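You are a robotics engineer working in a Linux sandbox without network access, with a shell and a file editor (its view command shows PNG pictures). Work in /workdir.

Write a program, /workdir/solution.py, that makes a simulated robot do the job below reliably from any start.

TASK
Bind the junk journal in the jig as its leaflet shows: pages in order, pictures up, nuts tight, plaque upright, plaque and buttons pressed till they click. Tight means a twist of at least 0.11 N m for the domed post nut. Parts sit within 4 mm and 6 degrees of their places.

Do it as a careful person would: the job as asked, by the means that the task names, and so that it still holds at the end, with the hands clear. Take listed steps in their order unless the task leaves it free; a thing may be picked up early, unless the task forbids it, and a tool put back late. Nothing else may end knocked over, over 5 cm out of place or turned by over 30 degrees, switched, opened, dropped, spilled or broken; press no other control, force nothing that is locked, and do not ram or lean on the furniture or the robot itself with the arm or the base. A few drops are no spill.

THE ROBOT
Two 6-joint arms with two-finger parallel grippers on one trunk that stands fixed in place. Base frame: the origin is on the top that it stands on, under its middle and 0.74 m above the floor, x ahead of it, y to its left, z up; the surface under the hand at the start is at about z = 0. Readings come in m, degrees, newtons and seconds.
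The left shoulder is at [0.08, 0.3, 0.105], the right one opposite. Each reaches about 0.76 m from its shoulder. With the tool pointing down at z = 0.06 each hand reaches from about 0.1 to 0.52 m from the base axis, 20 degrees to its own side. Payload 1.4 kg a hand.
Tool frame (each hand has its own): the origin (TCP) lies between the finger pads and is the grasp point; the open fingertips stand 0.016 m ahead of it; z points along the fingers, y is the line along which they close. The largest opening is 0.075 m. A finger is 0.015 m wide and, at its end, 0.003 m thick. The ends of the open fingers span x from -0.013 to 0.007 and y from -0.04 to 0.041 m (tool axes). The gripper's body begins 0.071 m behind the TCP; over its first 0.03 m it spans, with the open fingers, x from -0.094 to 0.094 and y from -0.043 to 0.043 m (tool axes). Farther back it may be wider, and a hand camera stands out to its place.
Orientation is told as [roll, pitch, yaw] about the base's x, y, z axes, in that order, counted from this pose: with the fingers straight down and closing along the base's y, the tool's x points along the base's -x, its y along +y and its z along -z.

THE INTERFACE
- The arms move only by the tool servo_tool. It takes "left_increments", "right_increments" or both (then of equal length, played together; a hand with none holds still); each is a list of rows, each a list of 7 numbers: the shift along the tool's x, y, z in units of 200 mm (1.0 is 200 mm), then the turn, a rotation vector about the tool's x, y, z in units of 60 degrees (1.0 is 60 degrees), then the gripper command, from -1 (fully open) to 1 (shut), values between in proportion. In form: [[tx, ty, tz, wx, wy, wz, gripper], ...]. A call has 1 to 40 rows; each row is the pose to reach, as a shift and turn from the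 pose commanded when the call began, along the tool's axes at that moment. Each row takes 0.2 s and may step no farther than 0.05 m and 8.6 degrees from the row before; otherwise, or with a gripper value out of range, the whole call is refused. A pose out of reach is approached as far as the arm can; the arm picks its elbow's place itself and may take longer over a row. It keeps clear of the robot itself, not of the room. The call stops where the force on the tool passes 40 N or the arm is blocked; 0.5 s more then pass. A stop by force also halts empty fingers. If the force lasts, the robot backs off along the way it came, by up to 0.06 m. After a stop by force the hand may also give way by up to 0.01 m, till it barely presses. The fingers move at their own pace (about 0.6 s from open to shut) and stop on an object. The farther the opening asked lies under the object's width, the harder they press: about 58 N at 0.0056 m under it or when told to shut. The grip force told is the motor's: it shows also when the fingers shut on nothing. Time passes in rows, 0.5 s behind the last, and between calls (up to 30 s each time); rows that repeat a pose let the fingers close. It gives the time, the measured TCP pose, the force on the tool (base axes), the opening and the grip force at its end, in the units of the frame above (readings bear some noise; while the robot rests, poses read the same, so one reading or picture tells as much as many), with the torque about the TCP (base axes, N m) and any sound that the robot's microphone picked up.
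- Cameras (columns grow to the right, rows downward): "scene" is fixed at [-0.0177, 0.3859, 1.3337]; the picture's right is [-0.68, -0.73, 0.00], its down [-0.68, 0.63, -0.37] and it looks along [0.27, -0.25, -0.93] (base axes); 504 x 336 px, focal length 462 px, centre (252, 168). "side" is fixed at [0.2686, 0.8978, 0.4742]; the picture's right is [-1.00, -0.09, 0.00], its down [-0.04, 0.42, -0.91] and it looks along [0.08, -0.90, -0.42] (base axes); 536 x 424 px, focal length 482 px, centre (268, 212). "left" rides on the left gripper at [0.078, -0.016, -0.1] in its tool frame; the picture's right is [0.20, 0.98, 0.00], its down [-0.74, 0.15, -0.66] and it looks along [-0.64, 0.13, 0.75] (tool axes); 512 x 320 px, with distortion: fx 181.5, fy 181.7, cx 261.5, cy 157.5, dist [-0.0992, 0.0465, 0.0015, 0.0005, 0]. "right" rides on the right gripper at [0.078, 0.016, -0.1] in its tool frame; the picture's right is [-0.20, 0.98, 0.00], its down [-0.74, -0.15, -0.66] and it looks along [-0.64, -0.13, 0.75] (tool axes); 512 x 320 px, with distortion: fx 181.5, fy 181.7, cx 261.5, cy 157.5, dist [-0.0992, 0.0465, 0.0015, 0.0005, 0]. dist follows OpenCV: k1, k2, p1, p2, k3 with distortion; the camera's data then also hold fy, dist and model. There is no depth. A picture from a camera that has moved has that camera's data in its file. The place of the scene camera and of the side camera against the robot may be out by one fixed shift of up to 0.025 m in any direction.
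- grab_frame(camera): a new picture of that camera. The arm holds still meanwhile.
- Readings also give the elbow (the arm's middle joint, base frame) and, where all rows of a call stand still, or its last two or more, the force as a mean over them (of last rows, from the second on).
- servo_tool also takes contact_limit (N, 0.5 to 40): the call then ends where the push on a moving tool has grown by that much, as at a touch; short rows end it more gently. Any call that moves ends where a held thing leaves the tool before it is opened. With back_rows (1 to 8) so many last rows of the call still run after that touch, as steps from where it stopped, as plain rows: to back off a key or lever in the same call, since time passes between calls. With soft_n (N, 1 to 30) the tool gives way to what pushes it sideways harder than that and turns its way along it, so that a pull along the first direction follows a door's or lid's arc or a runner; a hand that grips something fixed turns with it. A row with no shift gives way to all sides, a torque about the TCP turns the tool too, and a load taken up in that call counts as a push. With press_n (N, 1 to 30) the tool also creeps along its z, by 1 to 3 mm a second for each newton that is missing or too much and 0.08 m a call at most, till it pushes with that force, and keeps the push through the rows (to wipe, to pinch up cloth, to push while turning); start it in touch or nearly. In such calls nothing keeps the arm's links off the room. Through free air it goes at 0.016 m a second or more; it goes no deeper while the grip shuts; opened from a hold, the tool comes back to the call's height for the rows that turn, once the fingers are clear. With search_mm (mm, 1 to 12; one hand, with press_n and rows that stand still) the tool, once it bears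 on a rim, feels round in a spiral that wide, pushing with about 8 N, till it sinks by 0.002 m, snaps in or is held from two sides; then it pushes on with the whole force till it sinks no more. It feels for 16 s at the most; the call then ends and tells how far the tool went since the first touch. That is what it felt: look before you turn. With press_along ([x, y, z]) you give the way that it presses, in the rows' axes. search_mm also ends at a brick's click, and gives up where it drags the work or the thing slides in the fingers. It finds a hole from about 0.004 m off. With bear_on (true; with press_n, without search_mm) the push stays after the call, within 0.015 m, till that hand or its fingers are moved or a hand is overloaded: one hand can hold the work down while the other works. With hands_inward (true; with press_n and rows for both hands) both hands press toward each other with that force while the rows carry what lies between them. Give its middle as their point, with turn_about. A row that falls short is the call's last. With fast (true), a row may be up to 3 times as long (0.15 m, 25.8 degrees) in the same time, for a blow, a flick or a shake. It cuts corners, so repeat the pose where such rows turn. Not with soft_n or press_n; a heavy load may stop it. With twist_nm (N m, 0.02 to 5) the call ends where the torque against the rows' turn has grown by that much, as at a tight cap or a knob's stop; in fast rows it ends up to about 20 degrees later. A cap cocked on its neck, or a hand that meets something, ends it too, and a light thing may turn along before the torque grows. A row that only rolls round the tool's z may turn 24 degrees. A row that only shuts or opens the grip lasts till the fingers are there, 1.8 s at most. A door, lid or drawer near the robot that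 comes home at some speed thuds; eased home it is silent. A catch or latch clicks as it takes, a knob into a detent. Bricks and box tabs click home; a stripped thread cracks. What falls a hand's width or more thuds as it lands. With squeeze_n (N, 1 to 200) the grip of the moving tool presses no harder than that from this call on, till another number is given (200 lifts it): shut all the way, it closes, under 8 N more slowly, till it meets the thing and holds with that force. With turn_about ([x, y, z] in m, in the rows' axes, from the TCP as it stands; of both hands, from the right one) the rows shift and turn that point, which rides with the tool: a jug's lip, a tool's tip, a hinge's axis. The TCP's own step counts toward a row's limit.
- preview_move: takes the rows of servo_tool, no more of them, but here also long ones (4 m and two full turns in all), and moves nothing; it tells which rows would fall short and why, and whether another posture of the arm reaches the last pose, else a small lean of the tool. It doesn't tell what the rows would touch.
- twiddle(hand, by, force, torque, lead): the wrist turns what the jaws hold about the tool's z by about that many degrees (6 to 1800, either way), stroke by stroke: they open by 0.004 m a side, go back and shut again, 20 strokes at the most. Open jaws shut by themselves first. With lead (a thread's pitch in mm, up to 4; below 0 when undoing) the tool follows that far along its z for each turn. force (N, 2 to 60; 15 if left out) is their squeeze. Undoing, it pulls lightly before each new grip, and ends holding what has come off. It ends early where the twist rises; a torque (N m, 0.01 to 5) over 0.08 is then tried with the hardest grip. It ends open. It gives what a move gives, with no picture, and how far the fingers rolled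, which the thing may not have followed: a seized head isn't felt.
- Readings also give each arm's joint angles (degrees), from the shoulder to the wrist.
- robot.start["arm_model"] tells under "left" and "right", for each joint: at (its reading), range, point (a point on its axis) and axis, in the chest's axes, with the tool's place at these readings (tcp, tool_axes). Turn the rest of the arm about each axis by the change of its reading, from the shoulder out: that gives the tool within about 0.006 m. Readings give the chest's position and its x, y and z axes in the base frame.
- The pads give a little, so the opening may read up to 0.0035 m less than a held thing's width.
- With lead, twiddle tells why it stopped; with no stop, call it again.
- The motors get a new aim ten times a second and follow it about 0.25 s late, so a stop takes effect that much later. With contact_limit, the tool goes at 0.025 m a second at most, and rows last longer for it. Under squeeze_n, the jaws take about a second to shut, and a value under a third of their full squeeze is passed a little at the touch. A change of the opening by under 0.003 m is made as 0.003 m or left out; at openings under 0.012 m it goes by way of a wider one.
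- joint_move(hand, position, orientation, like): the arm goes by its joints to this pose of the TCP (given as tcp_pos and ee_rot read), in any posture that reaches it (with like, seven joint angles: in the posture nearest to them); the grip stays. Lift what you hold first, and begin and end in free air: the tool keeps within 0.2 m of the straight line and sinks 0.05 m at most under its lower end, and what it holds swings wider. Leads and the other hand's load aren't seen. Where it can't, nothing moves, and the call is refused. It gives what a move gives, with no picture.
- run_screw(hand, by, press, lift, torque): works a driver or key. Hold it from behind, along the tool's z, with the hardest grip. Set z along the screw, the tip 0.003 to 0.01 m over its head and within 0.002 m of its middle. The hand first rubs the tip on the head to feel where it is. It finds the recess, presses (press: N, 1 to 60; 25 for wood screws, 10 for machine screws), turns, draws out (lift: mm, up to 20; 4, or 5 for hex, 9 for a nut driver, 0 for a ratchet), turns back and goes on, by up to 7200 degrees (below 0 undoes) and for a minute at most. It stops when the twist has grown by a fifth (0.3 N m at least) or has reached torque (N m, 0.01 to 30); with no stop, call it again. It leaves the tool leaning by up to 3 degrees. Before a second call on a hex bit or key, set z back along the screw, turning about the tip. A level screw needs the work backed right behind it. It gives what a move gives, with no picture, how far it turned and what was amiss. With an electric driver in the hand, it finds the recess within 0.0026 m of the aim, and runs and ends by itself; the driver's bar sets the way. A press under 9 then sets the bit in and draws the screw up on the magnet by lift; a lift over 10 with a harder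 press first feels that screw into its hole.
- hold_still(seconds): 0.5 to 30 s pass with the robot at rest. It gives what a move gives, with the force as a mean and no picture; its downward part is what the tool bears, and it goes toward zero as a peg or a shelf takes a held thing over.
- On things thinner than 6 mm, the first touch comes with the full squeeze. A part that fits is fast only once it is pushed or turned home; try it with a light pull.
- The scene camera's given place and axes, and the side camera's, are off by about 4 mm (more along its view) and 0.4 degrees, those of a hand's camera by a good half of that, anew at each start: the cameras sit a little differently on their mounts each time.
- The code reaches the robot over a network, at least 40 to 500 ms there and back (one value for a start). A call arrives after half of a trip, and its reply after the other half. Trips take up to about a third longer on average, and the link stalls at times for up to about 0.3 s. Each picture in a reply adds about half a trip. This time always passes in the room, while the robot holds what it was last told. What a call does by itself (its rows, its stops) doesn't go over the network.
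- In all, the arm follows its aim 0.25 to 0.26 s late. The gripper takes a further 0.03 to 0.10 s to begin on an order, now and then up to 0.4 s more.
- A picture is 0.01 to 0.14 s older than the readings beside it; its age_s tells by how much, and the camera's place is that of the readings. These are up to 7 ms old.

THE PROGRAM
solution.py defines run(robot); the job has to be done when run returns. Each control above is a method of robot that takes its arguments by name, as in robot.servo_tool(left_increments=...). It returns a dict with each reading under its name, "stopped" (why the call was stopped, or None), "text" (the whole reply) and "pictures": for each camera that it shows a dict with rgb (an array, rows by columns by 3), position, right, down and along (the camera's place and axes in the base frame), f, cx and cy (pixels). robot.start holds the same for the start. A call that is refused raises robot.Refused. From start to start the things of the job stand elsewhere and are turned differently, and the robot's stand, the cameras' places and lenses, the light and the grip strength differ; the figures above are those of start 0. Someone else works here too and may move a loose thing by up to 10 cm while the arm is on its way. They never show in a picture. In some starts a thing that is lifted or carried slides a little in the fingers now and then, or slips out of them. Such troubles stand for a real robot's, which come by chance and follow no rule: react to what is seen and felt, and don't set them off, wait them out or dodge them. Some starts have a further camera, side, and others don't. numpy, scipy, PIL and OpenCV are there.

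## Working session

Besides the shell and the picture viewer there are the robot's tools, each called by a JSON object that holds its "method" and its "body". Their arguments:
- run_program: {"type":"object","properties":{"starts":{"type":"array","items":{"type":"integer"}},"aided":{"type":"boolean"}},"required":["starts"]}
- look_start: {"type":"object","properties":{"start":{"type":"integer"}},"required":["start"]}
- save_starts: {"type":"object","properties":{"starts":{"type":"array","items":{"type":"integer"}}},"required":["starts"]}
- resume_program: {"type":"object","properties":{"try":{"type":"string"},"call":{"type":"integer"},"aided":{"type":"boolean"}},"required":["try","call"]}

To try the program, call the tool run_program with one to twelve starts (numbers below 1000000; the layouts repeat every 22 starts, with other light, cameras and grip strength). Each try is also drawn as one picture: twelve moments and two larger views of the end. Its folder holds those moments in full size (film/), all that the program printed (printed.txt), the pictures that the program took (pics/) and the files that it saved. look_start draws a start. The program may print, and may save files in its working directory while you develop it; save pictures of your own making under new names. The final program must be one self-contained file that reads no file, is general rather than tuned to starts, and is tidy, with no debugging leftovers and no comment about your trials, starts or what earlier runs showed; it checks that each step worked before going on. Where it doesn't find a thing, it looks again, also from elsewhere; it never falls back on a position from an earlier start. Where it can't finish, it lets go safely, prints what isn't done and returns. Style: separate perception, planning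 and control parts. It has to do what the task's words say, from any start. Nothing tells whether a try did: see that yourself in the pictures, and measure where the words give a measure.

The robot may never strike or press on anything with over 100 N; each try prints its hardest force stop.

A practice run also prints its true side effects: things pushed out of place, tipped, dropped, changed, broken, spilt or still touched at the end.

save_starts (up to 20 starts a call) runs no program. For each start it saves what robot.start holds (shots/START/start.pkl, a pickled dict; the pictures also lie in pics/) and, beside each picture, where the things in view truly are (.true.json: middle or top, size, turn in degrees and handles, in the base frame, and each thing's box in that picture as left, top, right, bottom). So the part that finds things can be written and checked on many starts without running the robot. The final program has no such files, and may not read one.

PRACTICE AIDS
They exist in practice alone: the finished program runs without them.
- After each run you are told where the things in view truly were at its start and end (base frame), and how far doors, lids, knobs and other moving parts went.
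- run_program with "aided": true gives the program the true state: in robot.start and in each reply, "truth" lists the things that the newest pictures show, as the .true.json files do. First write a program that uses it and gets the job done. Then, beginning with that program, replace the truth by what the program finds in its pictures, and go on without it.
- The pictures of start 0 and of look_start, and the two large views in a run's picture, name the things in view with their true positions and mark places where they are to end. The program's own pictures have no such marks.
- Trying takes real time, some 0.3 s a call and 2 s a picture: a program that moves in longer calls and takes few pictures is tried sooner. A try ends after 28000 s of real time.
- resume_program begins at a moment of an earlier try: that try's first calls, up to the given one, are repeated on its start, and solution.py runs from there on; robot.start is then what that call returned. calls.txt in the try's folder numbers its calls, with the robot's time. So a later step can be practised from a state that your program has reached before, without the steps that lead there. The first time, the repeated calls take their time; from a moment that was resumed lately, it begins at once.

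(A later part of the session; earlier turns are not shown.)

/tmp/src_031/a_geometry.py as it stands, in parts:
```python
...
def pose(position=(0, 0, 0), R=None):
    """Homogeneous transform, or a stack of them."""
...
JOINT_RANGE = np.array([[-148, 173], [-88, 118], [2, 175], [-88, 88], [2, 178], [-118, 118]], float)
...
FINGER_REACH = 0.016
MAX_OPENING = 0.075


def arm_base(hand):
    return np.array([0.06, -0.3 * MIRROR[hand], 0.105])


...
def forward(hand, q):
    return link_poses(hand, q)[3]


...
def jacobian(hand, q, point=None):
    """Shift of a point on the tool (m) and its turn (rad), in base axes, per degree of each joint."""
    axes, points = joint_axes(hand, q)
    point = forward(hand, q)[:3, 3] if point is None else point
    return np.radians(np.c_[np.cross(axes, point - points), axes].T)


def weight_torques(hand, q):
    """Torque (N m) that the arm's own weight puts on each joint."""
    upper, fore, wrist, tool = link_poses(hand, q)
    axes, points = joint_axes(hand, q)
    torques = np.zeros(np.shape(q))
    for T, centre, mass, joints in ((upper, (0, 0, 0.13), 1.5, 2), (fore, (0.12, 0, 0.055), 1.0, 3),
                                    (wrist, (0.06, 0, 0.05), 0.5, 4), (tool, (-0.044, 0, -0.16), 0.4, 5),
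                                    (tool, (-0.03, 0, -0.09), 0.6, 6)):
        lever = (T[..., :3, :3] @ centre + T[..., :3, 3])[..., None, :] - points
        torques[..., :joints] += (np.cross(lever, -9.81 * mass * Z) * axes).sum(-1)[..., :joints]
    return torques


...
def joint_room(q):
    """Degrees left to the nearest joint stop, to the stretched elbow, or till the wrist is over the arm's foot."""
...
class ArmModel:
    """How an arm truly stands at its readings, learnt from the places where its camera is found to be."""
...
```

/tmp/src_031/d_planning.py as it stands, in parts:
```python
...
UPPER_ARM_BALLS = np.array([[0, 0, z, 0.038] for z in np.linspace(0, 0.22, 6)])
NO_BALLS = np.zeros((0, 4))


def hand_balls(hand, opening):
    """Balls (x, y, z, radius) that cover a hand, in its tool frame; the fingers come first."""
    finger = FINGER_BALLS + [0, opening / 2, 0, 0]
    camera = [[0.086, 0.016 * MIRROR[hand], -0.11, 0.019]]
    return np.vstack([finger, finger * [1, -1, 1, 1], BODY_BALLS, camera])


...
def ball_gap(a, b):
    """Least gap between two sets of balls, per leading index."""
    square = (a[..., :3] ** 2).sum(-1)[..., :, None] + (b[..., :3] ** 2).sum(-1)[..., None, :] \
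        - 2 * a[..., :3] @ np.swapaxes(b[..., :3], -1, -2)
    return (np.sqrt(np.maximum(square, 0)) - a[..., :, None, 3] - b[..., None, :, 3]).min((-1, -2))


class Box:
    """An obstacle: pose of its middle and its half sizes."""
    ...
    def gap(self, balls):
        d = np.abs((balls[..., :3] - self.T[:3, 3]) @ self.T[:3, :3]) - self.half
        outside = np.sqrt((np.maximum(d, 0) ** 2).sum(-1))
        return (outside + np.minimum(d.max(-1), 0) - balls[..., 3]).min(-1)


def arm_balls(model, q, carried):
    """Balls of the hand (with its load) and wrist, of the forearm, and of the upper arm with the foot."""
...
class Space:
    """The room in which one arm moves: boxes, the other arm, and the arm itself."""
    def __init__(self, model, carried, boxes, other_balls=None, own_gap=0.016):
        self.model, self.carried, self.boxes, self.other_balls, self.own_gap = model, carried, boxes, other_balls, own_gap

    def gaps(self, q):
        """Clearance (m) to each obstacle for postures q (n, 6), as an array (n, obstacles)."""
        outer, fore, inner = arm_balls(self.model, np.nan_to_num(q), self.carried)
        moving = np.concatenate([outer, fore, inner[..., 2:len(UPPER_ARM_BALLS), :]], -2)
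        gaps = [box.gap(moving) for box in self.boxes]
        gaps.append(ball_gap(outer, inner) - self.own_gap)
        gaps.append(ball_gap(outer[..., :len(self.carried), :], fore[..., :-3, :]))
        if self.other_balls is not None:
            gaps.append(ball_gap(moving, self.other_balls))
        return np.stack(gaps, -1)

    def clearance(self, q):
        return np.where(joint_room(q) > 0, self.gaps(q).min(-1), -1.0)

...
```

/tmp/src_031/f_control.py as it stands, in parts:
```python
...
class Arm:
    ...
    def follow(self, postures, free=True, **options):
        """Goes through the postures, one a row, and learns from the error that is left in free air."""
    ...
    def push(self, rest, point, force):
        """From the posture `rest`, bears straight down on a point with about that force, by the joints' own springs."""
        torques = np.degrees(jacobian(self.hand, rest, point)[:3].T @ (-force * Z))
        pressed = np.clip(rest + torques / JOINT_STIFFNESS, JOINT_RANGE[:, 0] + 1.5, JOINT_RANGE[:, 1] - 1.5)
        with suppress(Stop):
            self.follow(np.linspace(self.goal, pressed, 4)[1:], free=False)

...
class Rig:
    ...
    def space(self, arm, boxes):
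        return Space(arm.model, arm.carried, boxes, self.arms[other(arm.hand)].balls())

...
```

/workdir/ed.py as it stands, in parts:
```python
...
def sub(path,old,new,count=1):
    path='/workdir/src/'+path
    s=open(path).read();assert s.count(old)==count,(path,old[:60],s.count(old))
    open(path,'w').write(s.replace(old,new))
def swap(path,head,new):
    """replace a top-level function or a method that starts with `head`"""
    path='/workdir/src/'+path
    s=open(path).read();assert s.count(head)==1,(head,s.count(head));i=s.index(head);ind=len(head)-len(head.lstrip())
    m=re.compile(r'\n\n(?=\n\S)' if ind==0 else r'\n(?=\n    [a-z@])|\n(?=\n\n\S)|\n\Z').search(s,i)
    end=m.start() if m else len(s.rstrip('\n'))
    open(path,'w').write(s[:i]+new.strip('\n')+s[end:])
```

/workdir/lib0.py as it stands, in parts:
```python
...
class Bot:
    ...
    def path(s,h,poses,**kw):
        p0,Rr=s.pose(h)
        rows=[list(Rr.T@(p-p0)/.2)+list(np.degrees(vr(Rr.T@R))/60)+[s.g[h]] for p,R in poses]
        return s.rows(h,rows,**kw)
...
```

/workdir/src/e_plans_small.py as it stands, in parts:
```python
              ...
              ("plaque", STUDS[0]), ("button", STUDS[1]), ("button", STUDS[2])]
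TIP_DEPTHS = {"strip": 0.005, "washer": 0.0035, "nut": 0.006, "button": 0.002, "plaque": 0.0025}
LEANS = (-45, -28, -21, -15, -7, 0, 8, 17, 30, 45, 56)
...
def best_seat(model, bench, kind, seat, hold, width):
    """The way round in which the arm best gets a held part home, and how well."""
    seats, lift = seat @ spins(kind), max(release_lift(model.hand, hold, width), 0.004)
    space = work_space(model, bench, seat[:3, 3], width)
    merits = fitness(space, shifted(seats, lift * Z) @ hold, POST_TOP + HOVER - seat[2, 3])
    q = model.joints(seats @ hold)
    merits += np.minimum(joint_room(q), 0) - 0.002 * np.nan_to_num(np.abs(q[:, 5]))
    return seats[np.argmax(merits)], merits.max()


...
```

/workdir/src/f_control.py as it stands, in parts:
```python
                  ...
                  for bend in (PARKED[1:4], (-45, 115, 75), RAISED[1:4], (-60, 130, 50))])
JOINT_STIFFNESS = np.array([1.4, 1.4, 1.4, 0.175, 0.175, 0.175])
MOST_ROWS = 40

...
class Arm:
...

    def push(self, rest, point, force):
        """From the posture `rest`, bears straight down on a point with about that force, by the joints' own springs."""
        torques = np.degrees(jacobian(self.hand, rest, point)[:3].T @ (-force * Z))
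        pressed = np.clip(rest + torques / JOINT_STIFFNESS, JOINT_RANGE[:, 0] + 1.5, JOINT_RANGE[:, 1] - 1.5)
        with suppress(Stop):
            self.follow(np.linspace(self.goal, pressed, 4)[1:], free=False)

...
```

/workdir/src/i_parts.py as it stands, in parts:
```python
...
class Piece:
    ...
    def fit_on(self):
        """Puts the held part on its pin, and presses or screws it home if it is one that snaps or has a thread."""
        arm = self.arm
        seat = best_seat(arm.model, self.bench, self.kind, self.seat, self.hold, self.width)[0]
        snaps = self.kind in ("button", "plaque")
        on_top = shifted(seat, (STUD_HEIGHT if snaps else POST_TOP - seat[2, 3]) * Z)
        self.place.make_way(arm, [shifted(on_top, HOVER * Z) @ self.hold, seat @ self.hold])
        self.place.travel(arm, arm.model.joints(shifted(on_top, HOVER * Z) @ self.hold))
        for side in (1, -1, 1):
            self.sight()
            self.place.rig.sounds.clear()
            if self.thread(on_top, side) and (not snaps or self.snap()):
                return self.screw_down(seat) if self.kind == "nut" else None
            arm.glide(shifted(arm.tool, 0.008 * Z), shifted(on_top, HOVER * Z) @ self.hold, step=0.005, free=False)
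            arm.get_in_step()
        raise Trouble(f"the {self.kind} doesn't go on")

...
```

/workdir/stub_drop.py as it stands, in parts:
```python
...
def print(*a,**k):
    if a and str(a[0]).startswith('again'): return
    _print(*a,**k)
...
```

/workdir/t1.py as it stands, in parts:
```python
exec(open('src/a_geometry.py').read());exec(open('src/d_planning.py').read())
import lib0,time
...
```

```bash
cd /workdir && sed -n 700,740p runs/029_start59/replies.txt | cut -c1-260; sed -n 868,930p runs/029_start59/log.txt | cut -c1-170
```

```text
862 servo_tool right {'right_increments': 4} t 2035.8 stop None p [0.5021, 0.0159, 0.0195] F [8.6, 5.3, 0.1] M [0.03, 0.04, 0.05] o 0.0194 56.2 []
863 servo_tool right {'right_increments': 5} t 2037.5 stop None p [0.4898, -0.0036, 0.0433] F [4.2, 2.5, 0.2] M [-0.01, -0.01, 0.03] o 0.0194 55.0 []
864 servo_tool right {'right_increments': 35} t 2045.2 stop None p [0.3071, -0.2703, 0.1009] F [0.3, 0.9, -0.3] M [0.02, -0.02, 0.05] o 0.0194 56.3 []
866 servo_tool right {'right_increments': 17} t 2049.6 stop None p [0.3073, -0.2649, 0.0731] F [-1.0, -1.0, 8.5] M [-0.02, 0.04, 0.02] o 0.0194 56.6 []
867 servo_tool right {'right_increments': 14} t 2053.0 stop None p [0.3052, -0.2701, 0.0718] F [-1.5, 0.4, 7.3] M [-0.06, -0.04, -0.01] o 0.0194 55.9 []
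868 servo_tool right {'right_increments': 3} t 2054.2 stop None p [0.3032, -0.2708, 0.069] F [-0.9, 1.1, 12.5] M [0.0, -0.29, -0.06] o 0.0194 56.1 []
869 servo_tool right {'right_increments': 3} t 2055.4 stop None p [0.301, -0.2713, 0.0675] F [-1.2, -0.5, 20.0] M [0.01, -0.31, -0.01] o 0.0194 56.2 []
870 servo_tool right {'right_increments': 3} t 2056.4 stop None p [0.2995, -0.2722, 0.0658] F [-0.3, 0.8, 23.1] M [0.01, -0.45, -0.05] o 0.0194 55.8 ["right hand out of reach, approached as far as the arm can: row 2 (row 2: the arm would meet the robot's body;
871 servo_tool right {'right_increments': 6} t 2057.2 stop None p [0.2995, -0.2722, 0.0658] F [0.3, 0.5, 22.5] M [-0.01, -0.46, -0.03] o 0.0194 56.0 ["right hand out of reach, approached as far as the arm can: row 1 (row 1: the arm would meet the robot's body;
872 servo_tool right {'right_increments': 6} t 2058.0 stop None p [0.2995, -0.2722, 0.0658] F [-1.4, 1.1, 22.8] M [-0.03, -0.46, -0.03] o 0.0194 56.0 ["right hand out of reach, approached as far as the arm can: row 1 (row 1: the arm would meet the robot's body
873 servo_tool right {'right_increments': 2} t 2059.0 stop None p [0.3009, -0.2704, 0.0679] F [3.0, -0.2, 17.8] M [-0.06, -0.27, 0.04] o 0.0194 56.2 []
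874 servo_tool right {'right_increments': 6} t 2060.8 stop None p [0.2996, -0.2703, 0.072] F [3.3, -0.5, 2.5] M [0.0, -0.22, 0.01] o 0.0194 56.1 []
875 joint_move right {'hand': 'right', 'position': [0.2996, -0.2703, 0.072], 'orientation': [0.1, -23.1, -0.3]} t 2061.7 stop None p [0.3031, -0.2698, 0.0731] F [-0.2, 0.3, -0.1] M [0.03, -0.02, 0.0] o 0.0194 56.6 []
877 servo_tool right {'right_increments': 11} t 2065.2 stop None p [0.3038, -0.2739, 0.0734] F [-2.4, -0.8, 9.2] M [-0.02, 0.04, 0.02] o 0.0194 55.8 []
878 servo_tool right {'right_increments': 12} t 2068.2 stop None p [0.3041, -0.2692, 0.0717] F [-1.5, 0.6, 8.8] M [0.0, 0.04, -0.01] o 0.0194 56.1 []
879 servo_tool right {'right_increments': 3} t 2069.4 stop None p [0.3021, -0.2699, 0.0685] F [-1.2, -0.4, 13.0] M [0.05, -0.21, 0.01] o 0.0194 55.9 []
880 servo_tool right {'right_increments': 3} t 2070.6 stop None p [0.2998, -0.2704, 0.0671] F [0.8, -0.4, 19.1] M [-0.04, -0.3, -0.02] o 0.0194 55.5 []
881 servo_tool right {'right_increments': 3} t 2071.6 stop None p [0.2987, -0.2711, 0.0656] F [0.2, 0.5, 23.5] M [-0.01, -0.35, -0.06] o 0.0194 56.1 ["right hand out of reach, approached as far as the arm can: row 2 (row 2: the arm would meet the robot's body;
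882 servo_tool right {'right_increments': 6} t 2072.4 stop None p [0.2987, -0.2709, 0.0656] F [0.9, 1.3, 22.8] M [0.0, -0.36, -0.02] o 0.0194 55.1 ["right hand out of reach, approached as far as the arm can: row 1 (row 1: the arm would meet the robot's body; s
883 servo_tool right {'right_increments': 6} t 2073.2 stop None p [0.2987, -0.2709, 0.0656] F [1.2, 0.2, 23.9] M [-0.03, -0.35, -0.06] o 0.0194 55.7 ["right hand out of reach, approached as far as the arm can: row 1 (row 1: the arm would meet the robot's body;
884 servo_tool right {'right_increments': 2} t 2074.2 stop None p [0.3005, -0.2697, 0.0676] F [1.2, -0.6, 18.8] M [0.0, -0.39, -0.01] o 0.0194 56.0 []
885 servo_tool right {'right_increments': 6} t 2076.0 stop None p [0.2993, -0.27, 0.0719] F [5.2, 0.5, 1.3] M [-0.02, -0.27, -0.02] o 0.0194 56.0 []
886 joint_move right {'hand': 'right', 'position': [0.2993, -0.27, 0.0719], 'orientation': [0.3, -23.0, -0.3]} t 2076.9 stop None p [0.3032, -0.2695, 0.0729] F [1.5, 0.5, 0.4] M [0.01, 0.0, 0.0] o 0.0194 56.3 []
888 servo_tool right {'right_increments': 11} t 2080.2 stop None p [0.3044, -0.2647, 0.0735] F [-1.9, -0.5, 7.0] M [0.04, 0.05, 0.03] o 0.0194 56.0 []
889 servo_tool right {'right_increments': 12} t 2083.2 stop None p [0.3041, -0.2687, 0.0716] F [-4.2, -0.2, 7.2] M [0.04, 0.01, 0.01] o 0.0194 56.2 []
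890 servo_tool right {'right_increments': 3} t 2084.4 stop None p [0.3025, -0.2698, 0.0692] F [0.5, 1.4, 14.6] M [-0.05, -0.18, -0.05] o 0.0194 56.0 []
891 servo_tool right {'right_increments': 3} t 2085.6 stop None p [0.2989, -0.2708, 0.0659] F [0.0, -0.6, 19.7] M [-0.04, -0.31, -0.01] o 0.0194 56.4 []
892 servo_tool right {'right_increments': 3} t 2086.6 stop None p [0.2987, -0.2712, 0.0657] F [-1.6, -0.3, 22.8] M [0.0, -0.4, -0.01] o 0.0194 55.9 ["right hand out of reach, approached as far as the arm can: row 2 (row 2: the arm would meet the robot's body; 
893 servo_tool right {'right_increments': 6} t 2087.4 stop None p [0.2987, -0.2712, 0.0657] F [-0.9, 0.2, 22.2] M [-0.03, -0.37, -0.06] o 0.0194 56.6 ["right hand out of reach, approached as far as the arm can: row 1 (row 1: the arm would meet the robot's body
894 servo_tool right {'right_increments': 6} t 2088.2 stop None p [0.2987, -0.2712, 0.0657] F [-1.1, -0.3, 23.2] M [-0.04, -0.39, -0.03] o 0.0194 55.6 ["right hand out of reach, approached as far as the arm can: row 1 (row 1: the arm would meet the robot's bod
895 servo_tool right {'right_increments': 2} t 2089.2 stop None p [0.3, -0.2692, 0.0675] F [2.8, -1.7, 18.5] M [-0.03, -0.34, 0.0] o 0.0194 55.3 []
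896 servo_tool right {'right_increments': 7} t 2091.2 stop None p [0.2995, -0.2692, 0.0723] F [4.4, -1.4, 1.5] M [0.04, -0.23, 0.05] o 0.0194 55.7 []
897 joint_move right {'hand': 'right', 'position': [0.2995, -0.2692, 0.0723], 'orientation': [0.2, -22.6, -0.6]} t 2092.1 stop None p [0.3033, -0.2691, 0.0732] F [2.8, 0.5, 1.0] M [0.0, -0.03, -0.07] o 0.0194 55.5 []
898 servo_tool right {'right_increments': 3} t 2093.3 stop None p [0.3049, -0.269, 0.0941] F [-0.3, 0.0, -2.6] M [-0.01, -0.04, -0.01] o 0.0194 55.8 []
899 servo_tool right {'right_increments': 39} t 2106.1 stop None p [0.177, 0.0147, 0.0573] F [-0.6, 0.7, -0.4] M [0.05, -0.05, 0.03] o 0.0194 56.1 []
900 servo_tool right {'right_increments': 5} t 2107.7 stop None p [0.1857, 0.0276, 0.0272] F [-0.1, 0.3, 2.3] M [-0.05, -0.01, -0.03] o 0.0194 55.8 []
901 servo_tool right {'right_increments': 5} t 2109.3 stop None p [0.1893, 0.0354, 0.0162] F [-1.1, -1.3, 3.7] M [-0.08, -0.03, -0.03] o 0.0194 55.6 []
903 servo_tool right {'right_increments': 2} t 2110.7 stop None p [0.1901, 0.0358, 0.0141] F [-0.1, -1.2, 4.1] M [0.03, 0.04, -0.01] o 0.0323 0.1 []
904 servo_tool right {'right_increments': 8} t 2112.9 stop None p [0.1774, 0.0141, 0.0567] F [1.9, -1.0, -2.3] M [0.04, 0.04, 0.03] o 0.0323 0.0 []
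905 servo_tool right {'right_increments': 16} t 2116.9 stop None p [0.3241, -0.2989, 0.2318] F [0.7, 1.3, -1.4] M [-0.01, -0.03, -0.06] o 0.0323 0.1 []
906 servo_tool left {'left_increments': 15} t 2120.6 stop None p [0.2213, -0.0282, 0.0729] F [-1.1, 1.6, 0.0] M [0.07, -0.02, -0.02] o 0.0 39.0 []
[859 2033s c84] move r 3 q [ 33.  55.  51.  50.  75. -23.] err [-0.04 -0.11  0.61 -0.53 -0.01 -0.17] hd [ 1.   0.4 -1.   1.   1.   1. ] mm [ 0.2 -0.5 -1.7] [ 0.01  0.19 -
[860 2033s c84] #180 at_button [0.2395 0.3846 1.3209]
[861 2034s c84] gripped 0.019 55.900
[862 2036s c84] move r 4 q [ 33.  53.  52.  51.  75. -24.] err [-0.06 -0.91  0.17 -0.3  -0.22 -0.09] hd [-0.8 -1.   1.   1.   0.9  0.2] mm [1.4 0.9 8. ] [ 0.01  0.19 -0.0
[863 2038s c84] move r 5 q [ 32.  49.  55.  55.  75. -25.] err [ 0.09 -0.59 -0.7  -0.31 -0.21  0.08] hd [-1.  -1.   1.   1.  -0.5 -1. ] mm [2.9 3.7 9.6] [ 0.01  0.19 -0.0
[864 2045s c85] move r 35 q [  7. -21. 128.  45.  92.   6.] err [ 0.13  0.29  0.59 -0.12 -0.02  0.18] hd [-1. -1.  1. -1.  1.  1.] mm [-2.1  0.5 -4.5] [ 0.04 -0.06 -0.23 
[865 2045s c85] #181 jig match 0.45/467 d [ 0.5 -0.5 -0.5] [-0.4 -0.1 -0.6]
[865 2045s c85] learnt right left over [0.0018 0.6035] zero [ 0.3  0.4 -0.3 -2.6  1.9  0.2] seat [ 0.003  -0.0009 -0.0037]
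[865 2045s c85] #182 held_button match 0.37/29 d [0.6 1.1 0.8] [-0.1  0.1  0. ] tilt 0.632 [0.37, 0.39] mid 0.088 0.384
[866 2050s c85] move r 17 q [  9. -20. 135.  38.  94.   8.] err [-0.01  0.45  1.23 -0.58 -0.01 -0.  ] hd [ 0.9  1.   1.  -1.   1.   0.9] mm [-3.7 -0.6 -8.2] [ 0.06  0.04 
[866 2050s c85] rim 0.336 [-1.0, -1.0, 8.5]
[867 2053s c85] move r 14 q [  8. -20. 135.  39.  93.   7.] err [ 0.07  0.06  1.1  -0.89  0.11  0.17] hd [-1.  1.  1. -1. -1. -1.] mm [-1.8 -0.1 -5.3] [ 0.06  0.04  0.02 
[867 2053s c85] peck [0. 0. 0.] [ 1.8  0.1 -1.7] [-1.5, 0.4, 7.3]
[868 2054s c85] move r 3 q [  8. -19. 135.  39.  93.   7.] err [ 0.07  1.49  2.95  5.76 -0.26  0.22] hd [-1.  1.  1.  1. -1. -1.] mm [-39.4  -4.2 -27.1] [ 0.06  0.04  0.0
[868 2054s c85] pushed 12 [-1.9 -0.7 -3. ] [-0.9, 1.1, 12.5] [0.0, -0.29, -0.06] []
[869 2055s c85] move r 3 q [  8. -19. 135.  39.  93.   7.] err [ 0.05  2.56  4.58  8.96 -0.52  0.17] hd [-1.  1.  1.  1. -1. -1.] mm [-63.   -6.9 -38.8] [ 0.06  0.04  0.0
[869 2055s c85] pushed 19 [-4.  -1.2 -4.7] [-1.2, -0.5, 20.0] [0.01, -0.31, -0.01] []
[870 2056s c85] pushed 26 [-5.4 -2.1 -6.5] [-0.3, 0.8, 23.1] [0.01, -0.45, -0.05] []
[871 2057s c85] pushed 32 [-5.4 -2.1 -6.5] [0.3, 0.5, 22.5] [-0.01, -0.46, -0.03] []
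[872 2058s c85] pushed 38 [-5.4 -2.1 -6.5] [-1.4, 1.1, 22.8] [-0.03, -0.46, -0.03] []
[873 2059s c85] move r 2 q [  8. -20. 135.  39.  93.   7.] err [-0.07 -0.46 -0.23 -0.69  0.01  0.07] hd [ 1.  -1.  -1.  -1.  -0.4  1. ] mm [4.1 0.3 4.2] [ 0.06  0.04  0.0
[874 2061s c85] move r 6 q [  8. -18. 132.  43.  93.   7.] err [-0.08 -3.34 -2.22  1.83 -0.08 -0.25] hd [ 1.  -1.  -1.   1.   0.4  1. ] mm [ 3.5  0.1 24. ] [ 0.06  0.04  
[876 2062s c85] #183 jig match 0.41/537 d [-0.8  0.9  0.3] [0.1 0.  0.1]
[876 2062s c85] learnt right left over [0.0007 0.1367] zero [ 0.3  0.4 -0.3 -2.5  1.9  0.2] seat [ 0.003  -0.0009 -0.0036]
[876 2062s c85] #184 held_button match 0.26/29 d [ 0.  -0.4 -0.3] [ 0. -0.  0.] tilt 2.682 [0.26, 0.31] mid -0.154 0.357
[877 2065s c85] move r 11 q [  6. -21. 135.  39.  92.   6.] err [-0.1   0.51  1.33 -1.45  0.03  0.02] hd [-1.  1.  1. -1. -1. -1.] mm [-0.7 -0.5 -7.7] [ 0.06  0.04  0.02 
[877 2065s c85] rim -0.224 [-2.4, -0.8, 9.2]
[878 2068s c86] move r 12 q [  8. -20. 135.  39.  93.   8.] err [-0.31 -0.02  1.2  -1.15 -0.41 -0.36] hd [ 0.9  1.   1.  -1.   1.   0.9] mm [-1.1 -0.7 -5.2] [ 0.06  0.04 
[878 2068s c86] peck [0. 0. 0.] [ 1.1  0.6 -1.8] [-1.5, 0.6, 8.8]
[879 2069s c86] move r 3 q [  8. -19. 135.  39.  93.   7.] err [-0.01  1.57  2.76  5.9  -0.49  0.06] hd [1. 1. 1. 1. 1. 1.] mm [-39.2  -4.3 -26.5] [ 0.06  0.04  0.02 -0.2
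[879 2069s c86] pushed 12 [-1.9 -0.7 -3.4] [-1.2, -0.4, 13.0] [0.05, -0.21, 0.01] []
[880 2071s c86] move r 3 q [  8. -19. 135.  40.  93.   7.] err [-0.01  2.75  4.32  9.11 -0.76  0.02] hd [ 1.   1.   1.   1.  -0.4  0.9] mm [-62.4  -7.  -38.1] [ 0.06  0.0
[880 2071s c86] pushed 19 [-4.1 -1.2 -4.9] [0.8, -0.4, 19.1] [-0.04, -0.3, -0.02] []
[881 2072s c86] pushed 26 [-5.2 -1.9 -6.5] [0.2, 0.5, 23.5] [-0.01, -0.35, -0.06] []
[882 2072s c86] pushed 32 [-5.2 -1.7 -6.5] [0.9, 1.3, 22.8] [0.0, -0.36, -0.02] []
[883 2073s c86] pushed 38 [-5.2 -1.6 -6.5] [1.2, 0.2, 23.9] [-0.03, -0.35, -0.06] []
[884 2074s c86] move r 2 q [  8. -19. 135.  39.  93.   7.] err [-0.07 -0.63 -0.18 -0.58 -0.1   0.02] hd [ 0.4 -1.  -1.  -1.  -1.   0.1] mm [3.4 0.4 4.4] [ 0.06  0.04  0.0
[885 2076s c86] move r 6 q [  8. -18. 132.  43.  93.   7.] err [-0.06 -3.35 -2.37  2.   -0.1  -0.3 ] hd [-1. -1. -1.  1. -1. -1.] mm [ 3.4  0.2 24.6] [ 0.06  0.04  0.02 -
[887 2077s c86] #185 jig match 0.38/508 d [-0.9  1.3  0.5] [ 0.1  0.2 -0.2]
[887 2077s c86] learnt right left over [0.0018 0.2715] zero [ 0.3  0.4 -0.4 -2.3  1.9  0.2] seat [ 0.003  -0.001  -0.0036]
[887 2077s c86] #186 held_button match 0.24/29 d [ 0. -0.  0.] [ 0.1 -0.  -0. ] tilt 2.450 [0.24, 0.28] mid -0.327 0.327
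[888 2080s c86] move r 11 q [  9. -20. 134.  39.  94.   9.] err [ 0.    0.23  1.41 -1.22 -0.18  0.04] hd [ 0.9  1.   1.  -1.   1.   1. ] mm [-2.   0.2 -7.4] [ 0.06  0.04 
[888 2080s c86] rim -0.571 [-1.9, -0.5, 7.0]
[889 2083s c86] move r 12 q [  8. -20. 135.  39.  93.   7.] err [-0.02  0.29  0.8  -0.55  0.06  0.06] hd [-1.  1.  1. -1. -1. -1.] mm [-1.7 -0.4 -5. ] [ 0.06  0.04  0.02 
[889 2083s c86] peck [0. 0. 0.] [ 1.9  0.5 -1.9] [-4.2, -0.2, 7.2]
[890 2084s c86] move r 3 q [  8. -20. 135.  39.  93.   7.] err [ 0.19  1.58  2.94  5.91 -0.24  0.41] hd [-0.9  1.   1.   1.  -1.  -1. ] mm [-40.1  -3.9 -27.5] [ 0.06  0.0
[890 2084s c86] pushed 12 [-1.5 -1.1 -2.6] [0.5, 1.4, 14.6] [-0.05, -0.18, -0.05] []
[891 2086s c86] move r 3 q [  8. -19. 135.  39.  93.   7.] err [ 0.19  2.62  4.26  9.17 -0.63  0.32] hd [-0.9  1.   1.   1.  -1.  -1. ] mm [-62.4  -6.1 -37.3] [ 0.06  0.0
[891 2086s c86] pushed 19 [-4.9 -2.1 -6.1] [0.0, -0.6, 19.7] [-0.04, -0.31, -0.01] []
[892 2087s c86] pushed 26 [-5.1 -2.5 -6.4] [-1.6, -0.3, 22.8] [0.0, -0.4, -0.01] []
[893 2087s c86] pushed 32 [-5.1 -2.5 -6.4] [-0.9, 0.2, 22.2] [-0.03, -0.37, -0.06] []
[894 2088s c86] pushed 38 [-5.1 -2.5 -6.4] [-1.1, -0.3, 23.2] [-0.04, -0.39, -0.03] []
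[895 2089s c86] move r 2 q [  8. -19. 135.  40.  93.   7.] err [-0.01 -0.71 -0.08 -0.8   0.    0.03] hd [ 1.  -1.  -1.  -1.  -0.7  1. ] mm [3.9 0.5 4.5] [ 0.06  0.04  0.0
[896 2091s c86] move r 7 q [  8. -17. 131.  43.  93.   8.] err [-0.13 -3.67 -2.17  1.98 -0.23 -0.46] hd [ 0.9 -1.  -1.   1.  -0.3  1. ] mm [ 2.5  0.  24.8] [ 0.06  0.04  
[897 2092s c86] AGAIN the button doesn't go on 
[898 2093s c86] move r 3 q [  8. -18. 127.  47.  93.   8.] err [ 0.12  0.17  0.    0.27  0.08 -0.16] hd [-0.7 -1.  -1.   1.   0.1  0.8] mm [-1.1  0.  -1. ] [ 0.06  0.04  
[899 2106s c91] move r 39 q [ 70.   2. 120.  32.  93.  10.] err [-0.05 -0.21  0.05  0.21  0.08  0.01] hd [-1.  1.  1.  1. -1.  1.] mm [ 0.2 -1.1  0.7] [ 0.06  0.04  0.02 
[900 2108s c91] move r 5 q [ 69.   8. 121.  26.  93.   9.] err [ 0.05 -0.24  0.26 -0.49 -0.07 -0.17] hd [-1.  1.  1. -1. -1. -1.] mm [-0.1  0.8  0.7] [ 0.03 -0.03  0.04 -
[901 2109s c91] move r 5 q [ 69.  10. 121.  22.  93.   9.] err [-0.1   0.62 -0.09  0.03 -0.18 -0.05] hd [-1.  1.  1. -1. -1. -1.] mm [ 0.  -0.5 -3.4] [ 0.06 -0.08  0.08 -
[902 2109s c91] #187 down_button [-0.816  -0.0416 -3.2831]
[904 2113s c91] move r 8 q [ 70.   1. 121.  31.  93.  10.] err [-0.02  0.26 -0.39  0.41  0.04 -0.12] hd [ 1. -1. -1.  1.  1.  1.] mm [0.4 0.1 0.1] [ 0.06 -0.08  0.08 -0.2
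[905 2117s c91] move r 16 q [  0. -20. 101.  64.  90.   0.] err [-0.38  0.22 -0.6   0.93 -0.29 -0.21] hd [-1. -1. -1.  1. -1. -1.] mm [-1.8 -1.2  0.8] [ 0.05 -0.03  0.01 
[906 2121s c91] move l 15 q [48. 21. 98. 51. 56.  6.] err [-0.07  0.   -0.09  0.19 -0.68 -0.16] hd [ 1.  1. -1. -1. -1.  1.] mm [-1.  -0.5  1.5] [-0.05  0.42 -0.32  0.44 
```

```bash
cd /workdir && for s in 55 56 57 58 59 60 62 63 64 65; do echo -n "$s: "; grep "pushed" runs/029_start$s/log.txt | grep "heard" | sed -E 's/.*pushed ([0-9]+) \[[^]]*\] \[([^]]*)\].*/\1:(\2)/' | tr '\n' ' '; echo; done; grep -h AGAIN runs/029_start*/log.txt | sed -E 's/^\[[^]]*\] //' | cut -c1-90 | sort | uniq -c | sort -rn
```

```text
55: 19:(-0.6, 0.0, 18.4) 19:(-1.6, 0.4, 20.7) 12:(-0.3, -0.2, 11.8) 
56: 12:(-0.1, -0.2, 12.3) 32:(-1.9, -3.2, 29.0) 26:(-2.3, -0.8, 25.0) 
57: 12:(0.1, 0.4, 13.2) 19:(0.1, -0.5, 19.2) 32:(-0.1, -0.4, 28.5) 
58: 12:(-1.4, -1.3, 12.9) 19:(0.6, 0.6, 20.1) 26:(-0.6, 0.8, 26.2) 
59: 12:(-2.3, 0.5, 11.7) 26:(-0.1, 1.3, 26.6) 26:(0.9, 1.0, 27.7) 
60: 19:(0.5, -1.4, 20.0) 26:(1.7, -2.6, 25.3) 19:(0.1, -0.1, 19.7) 
62: 19:(-0.2, 1.4, 18.8) 19:(-1.7, 0.9, 18.2) 19:(-0.2, 0.0, 18.4) 
63: 12:(-2.1, 1.7, 10.7) 19:(0.2, -1.0, 17.9) 26:(-0.8, -2.2, 26.1) 
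64: 19:(0.0, -0.1, 19.1) 19:(-0.5, 0.4, 19.5) 
65: 19:(1.4, 0.2, 19.3) 26:(0.6, 1.2, 26.2) 19:(0.9, 0.7, 19.5) 
      4 AGAIN no hand can take the nut where it lies 
      2 AGAIN the button isn't where it was 
      1 AGAIN the pink sheet doesn't lie flat on the stack 
      1 AGAIN the left arm was stopped: stopped in row 6 (left hand): the held thing left the tool
      1 AGAIN the ledger sheet isn't where it was 
      1 AGAIN the fingers missed the plaque 
      1 AGAIN the fingers missed the nut 
      1 AGAIN the button doesn't go on 
```

```bash
cd /workdir && cat > t62.py <<'E'
from t50 import *
m=ArmModel('right',pose());q=np.array([8.,-19,135,39,93,7])
for d in ([0,1.5,2.9,5.8,0,0],[0,2.6,4.4,9.1,-.6,0],[0,3.1,5.2,10.8,-.6,0],[0,3.6,6,12.5,-.8,0]):
    x=q+d;c=hand_balls('right',.0194);o,f,i=arm_balls(m,x,c);n=len(c)
    plate=Box(pose((.063,-.3,0)),(.016,.088,.047))
    print(forward('right',x)[:3,3].round(3),[round(ball_gap(o[:n],i[k:k+1])*1e3) for k in range(8)],'plate',round(plate.gap(o)*1e3)-19,'fore',round(ball_gap(o[:n],f[:-3])*1e3), Space(m,c,[]).gaps(x[None]).round(3))
E
python t62.py
```

```text
[ 0.26  -0.275  0.041] [24, 37, 65, 101, 140, 180, 84, 58] plate 66 fore 109 [[0.008 0.109]]
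[ 0.236 -0.277  0.031] [12, 23, 52, 89, 129, 170, 76, 47] plate 58 fore 107 [[-0.004  0.107]]
[ 0.224 -0.279  0.027] [6, 16, 45, 83, 123, 165, 72, 43] plate 55 fore 106 [[-0.01   0.106]]
[ 0.211 -0.28   0.024] [1, 9, 39, 77, 118, 160, 70, 39] plate 52 fore 105 [[-0.015  0.105]]
```

```bash
cd /workdir && cat > /tmp/e1.py <<'E'
import sys;sys.path.insert(0,'/workdir')
from ed import *
sub('d_planning.py','''        self.model, self.carried, self.boxes, self.other_balls, self.own_gap = model, carried, boxes, other_balls, own_gap
''','''        self.model, self.carried, self.boxes, self.other_balls, self.own_gap = model, carried, boxes, other_balls, own_gap
        self.plate = Box(model.foot @ pose(arm_base(model.hand) * [1, 1, 0] + 0.003 * X), FOOT_PLATE)
''')
sub('d_planning.py','''        gaps.append(ball_gap(outer, inner) - self.own_gap)
''','''        gaps.append(np.minimum(ball_gap(outer, inner), self.plate.gap(outer) - 0.016) - self.own_gap)
''')
sub('d_planning.py','''NO_BALLS = np.zeros((0, 4))
''','''NO_BALLS = np.zeros((0, 4))
FOOT_PLATE = (0.016, 0.088, 0.047)
''')
sub('a_geometry.py','''MAX_OPENING = 0.075
''','''MAX_OPENING = 0.075
JOINT_STIFFNESS = np.array([1.4, 1.4, 1.4, 0.175, 0.175, 0.175])
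''')
sub('f_control.py','''JOINT_STIFFNESS = np.array([1.4, 1.4, 1.4, 0.175, 0.175, 0.175])
''','')
sub('a_geometry.py','''def weight_torques(hand, q):''','''def pressing(hand, rest, point, force):
    """The posture to command so that, from `rest`, the joints' own springs bear down on a point with that force."""
    torques = np.degrees(jacobian(hand, rest, point)[:3].T @ (-force * Z))
    return np.clip(rest + torques / JOINT_STIFFNESS, JOINT_RANGE[:, 0] + 1.5, JOINT_RANGE[:, 1] - 1.5)


def weight_torques(hand, q):''')
swap('f_control.py','    def push(self, rest, point, force):','''    def push(self, rest, point, force):
        """From the posture `rest`, bears straight down on a point with about that force."""
        with suppress(Stop):
            self.follow(np.linspace(self.goal, pressing(self.hand, rest, point, force), 4)[1:], free=False)''')
sub('e_plans_small.py','''    merits += np.minimum(joint_room(q), 0) - 0.002 * np.nan_to_num(np.abs(q[:, 5]))
''','''    if kind in SNAPPING and merits.max() > 0:
        pressed = np.array([pressing(model.hand, rest, seat[:3, 3], 32) for rest in q[merits > 0]])
        merits[merits > 0] *= np.where(Space(model, space.carried, [], own_gap=0.009).clearance(pressed) > 0, 1, 0.3)
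    merits += np.minimum(joint_room(q), 0) - 0.002 * np.nan_to_num(np.abs(q[:, 5]))
''')
sub('e_plans_small.py','''TIP_DEPTHS =''','''SNAPPING = ("button", "plaque")
TIP_DEPTHS =''')
sub('i_parts.py','''snaps = self.kind in ("button", "plaque")''','''snaps = self.kind in SNAPPING''')
E
cp -r src /tmp/src_033; python /tmp/e1.py; cat > /tmp/runt32.sh <<'E'
cd /workdir; export OPENBLAS_NUM_THREADS=1
python t32.py 0 1 2 3 4 5 7 8 9 10 11 > /tmp/t32a.txt 2>&1 &
python t32.py 12 13 14 15 16 17 18 19 20 21 28 > /tmp/t32b.txt 2>&1; wait; cat /tmp/t32a.txt /tmp/t32b.txt
E
time bash /tmp/runt32.sh
```

```text
0 s:l-3(0.8) w:l-3(0.7) w:l-3(0.6) n:l3(0.8) n:l3(0.5) p:l2a0L8(0.8) b:l2(0.6) b:l2(0.7) 18s
1 s:l-3(0.8) w:l-3(0.7) w:l-3(0.7) n:l3(0.9) n:l3(0.8) p:l2a0L8(0.9) b:r2a0L8(0.9) b:l2(0.8) 21s
2 s:l-3a1L8(0.9) w:l-3(0.7) w:l-2a0L8(0.7) n:l3(0.6) n:[t90 l lean-0 z9>t90 z10 [-0.03  0.32]][t90 l lean45 z5>t20 z2 [-0.02  0.31]]l3(0.3) p:[t16 l lean-0 z2>t0 z0 [-0.13 -0.11]]l2a0L8(0.6) b:l2a0L-7(0.6) b:l2a0L-7(0.6) 30s
3 s:l-3(0.9) w:l-3(0.7) w:l-3(0.7) n:l3(0.9) n:l3(0.9) p:l2(0.8) b:SHOVE[0.04 0.02]l2a0L-7(0.8) b:l2(1.0) 26s
4 s:l-3(0.9) w:l-3(0.7) w:l-3(0.7) n:l3(0.9) n:l3(0.8) p:l2a0L8(0.9) b:[t43 l lean8 z2>t10 z2 [0.05 0.31]]l2(0.8) b:l2(0.9) 22s
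5 s:l-3(0.8) w:l-3(0.7) w:l-3(0.7) n:l3(0.9) n:l3(0.6) p:l2a0WL8(0.4) b:l2(0.7) b:l2(0.8) 19s
7 s:r-3(0.9) w:r-3(0.7) w:r-3(0.7) n:r3(0.9) n:r3(0.9) p:r2(0.9) b:r2(1.0) b:r2a0L-7(0.7) 19s
8 s:l-3(0.9) w:l-3(0.7) w:l-3(0.7) n:l3(0.9) n:l3(0.8) p:l2a3(0.7) b:l2a3L-15(0.8) b:l2(0.9) 18s
Traceback (most recent call last):
  File "/workdir/t32.py", line 22, in <module>
    pl,b=setup(s);M=pl.rig.models;txt=[];t0=time.time()
         ~~~~~^^^
  File "/workdir/t32.py", line 6, in setup
    pl=dev.restore(globals(),None,rundir(s).split('/')[-1],'cal');b=pl.bench;b.mounted=[];b.tray=O[s][0];b.laid=list(LEAFLET_ORDER);b.leans={};b.hints=[]
  File "/workdir/dev.py", line 112, in restore
    path=sorted(glob.glob(f'/workdir/runs/{run}/ck/{tag}_*.pkl'))[-1]
         ~~~~~~~~~~~~~~~~~~~~~~~~~~~~~~~~~~~~~~~~~~~~~~~~~~~~~~~~^^^^
IndexError: list index out of range
12 s:l-3(0.7) w:l-3(0.7) w:l-3(0.6) n:l3(0.7) n:l3(0.5) p:l2a0L8(0.8) b:l2a0L8(1.0) b:l2(0.6) 19s
13 s:l-3(0.9) w:l-3(0.7) w:l-3(0.7) n:l3(0.9) n:l3(0.7) p:[t0 r lean8 z2>t0 z0 [-0.14 -0.08]]l2a0L8(0.9) b:l2(0.8) b:l2(0.8) 27s
14 s:r-3a1L8(0.9) w:r-2a0L8(0.7) w:r-2a0L8(0.7) n:r3(0.6) n:r3(0.3) p:r2a0L8(0.7) b:r2a0L-7(0.7) b:r2(0.7) 20s
15 s:r-3a1L8(0.9) w:r-3(0.7) w:r-2a0L8(0.7) n:r3(0.7) n:r3(0.5) p:r5W(0.4) b:r2(0.7) b:r4a0L30(0.9) 17s
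16 s:l-3(0.7) w:l-3(0.7) w:l-3(0.6) n:l3(0.8) n:l3(0.6) p:[t13 l lean17 z3>t0 z1 [-0.17  0.03]]l2a0L8(0.8) b:l2(0.6) b:l2(0.7) 27s
17 s:l-3(0.9) w:l-3(0.7) w:l-3(0.7) n:[t90 l lean-28 z14>t90 z10 [-0.06  0.28]][t90 l lean45 z5>t15 z2 [-0.07  0.29]]l3(0.9) n:l3(0.7) p:l3a0WL17(0.4) b:l2(0.8) b:l2(0.9) 27s
18 s:l-3(0.9) w:l-3(0.7) w:l-3(0.7) n:l3(0.9) n:l3(0.8) p:l2W(0.4) b:l2(0.9) b:l2(1.0) 20s
19 s:l-3(0.7) w:l-3(0.7) w:l-3(0.6) n:l3(0.8) n:l3(0.6) p:l2a0WL8(0.3) b:r2a0L8(0.7) b:l2(0.7) 19s
20 s:l-3(0.9) w:l-3(0.7) w:l-3(0.7) n:l3(0.9) n:l3(0.7) p:[t0 l lean8 z2>t0 z0 [-0.07 -0.15]]l2(0.7) b:l2(0.8) b:[t17 l lean8 z2>t0 z0 [-0.05 -0.17]]l2(0.8) 37s
21 s:l-3(0.9) w:l-3(0.7) w:l-3(0.7) n:l3(0.9) n:l3(0.7) p:[t14 l lean17 z2>t0 z0 [-0.13 -0.09]]l2(0.6) b:SHOVE[0.05 0.  ]l2(0.8) b:l2(0.9) 34s
28 s:r-3a1L8(0.9) w:r-2a0L8(0.7) w:r-3(0.7) n:r3(0.9) n:r3(0.7) p:r2a15L8(0.7) b:r2(0.9) b:r2(0.9) 16s
real	4m27.744s
user	6m50.824s
sys	0m6.585s
```

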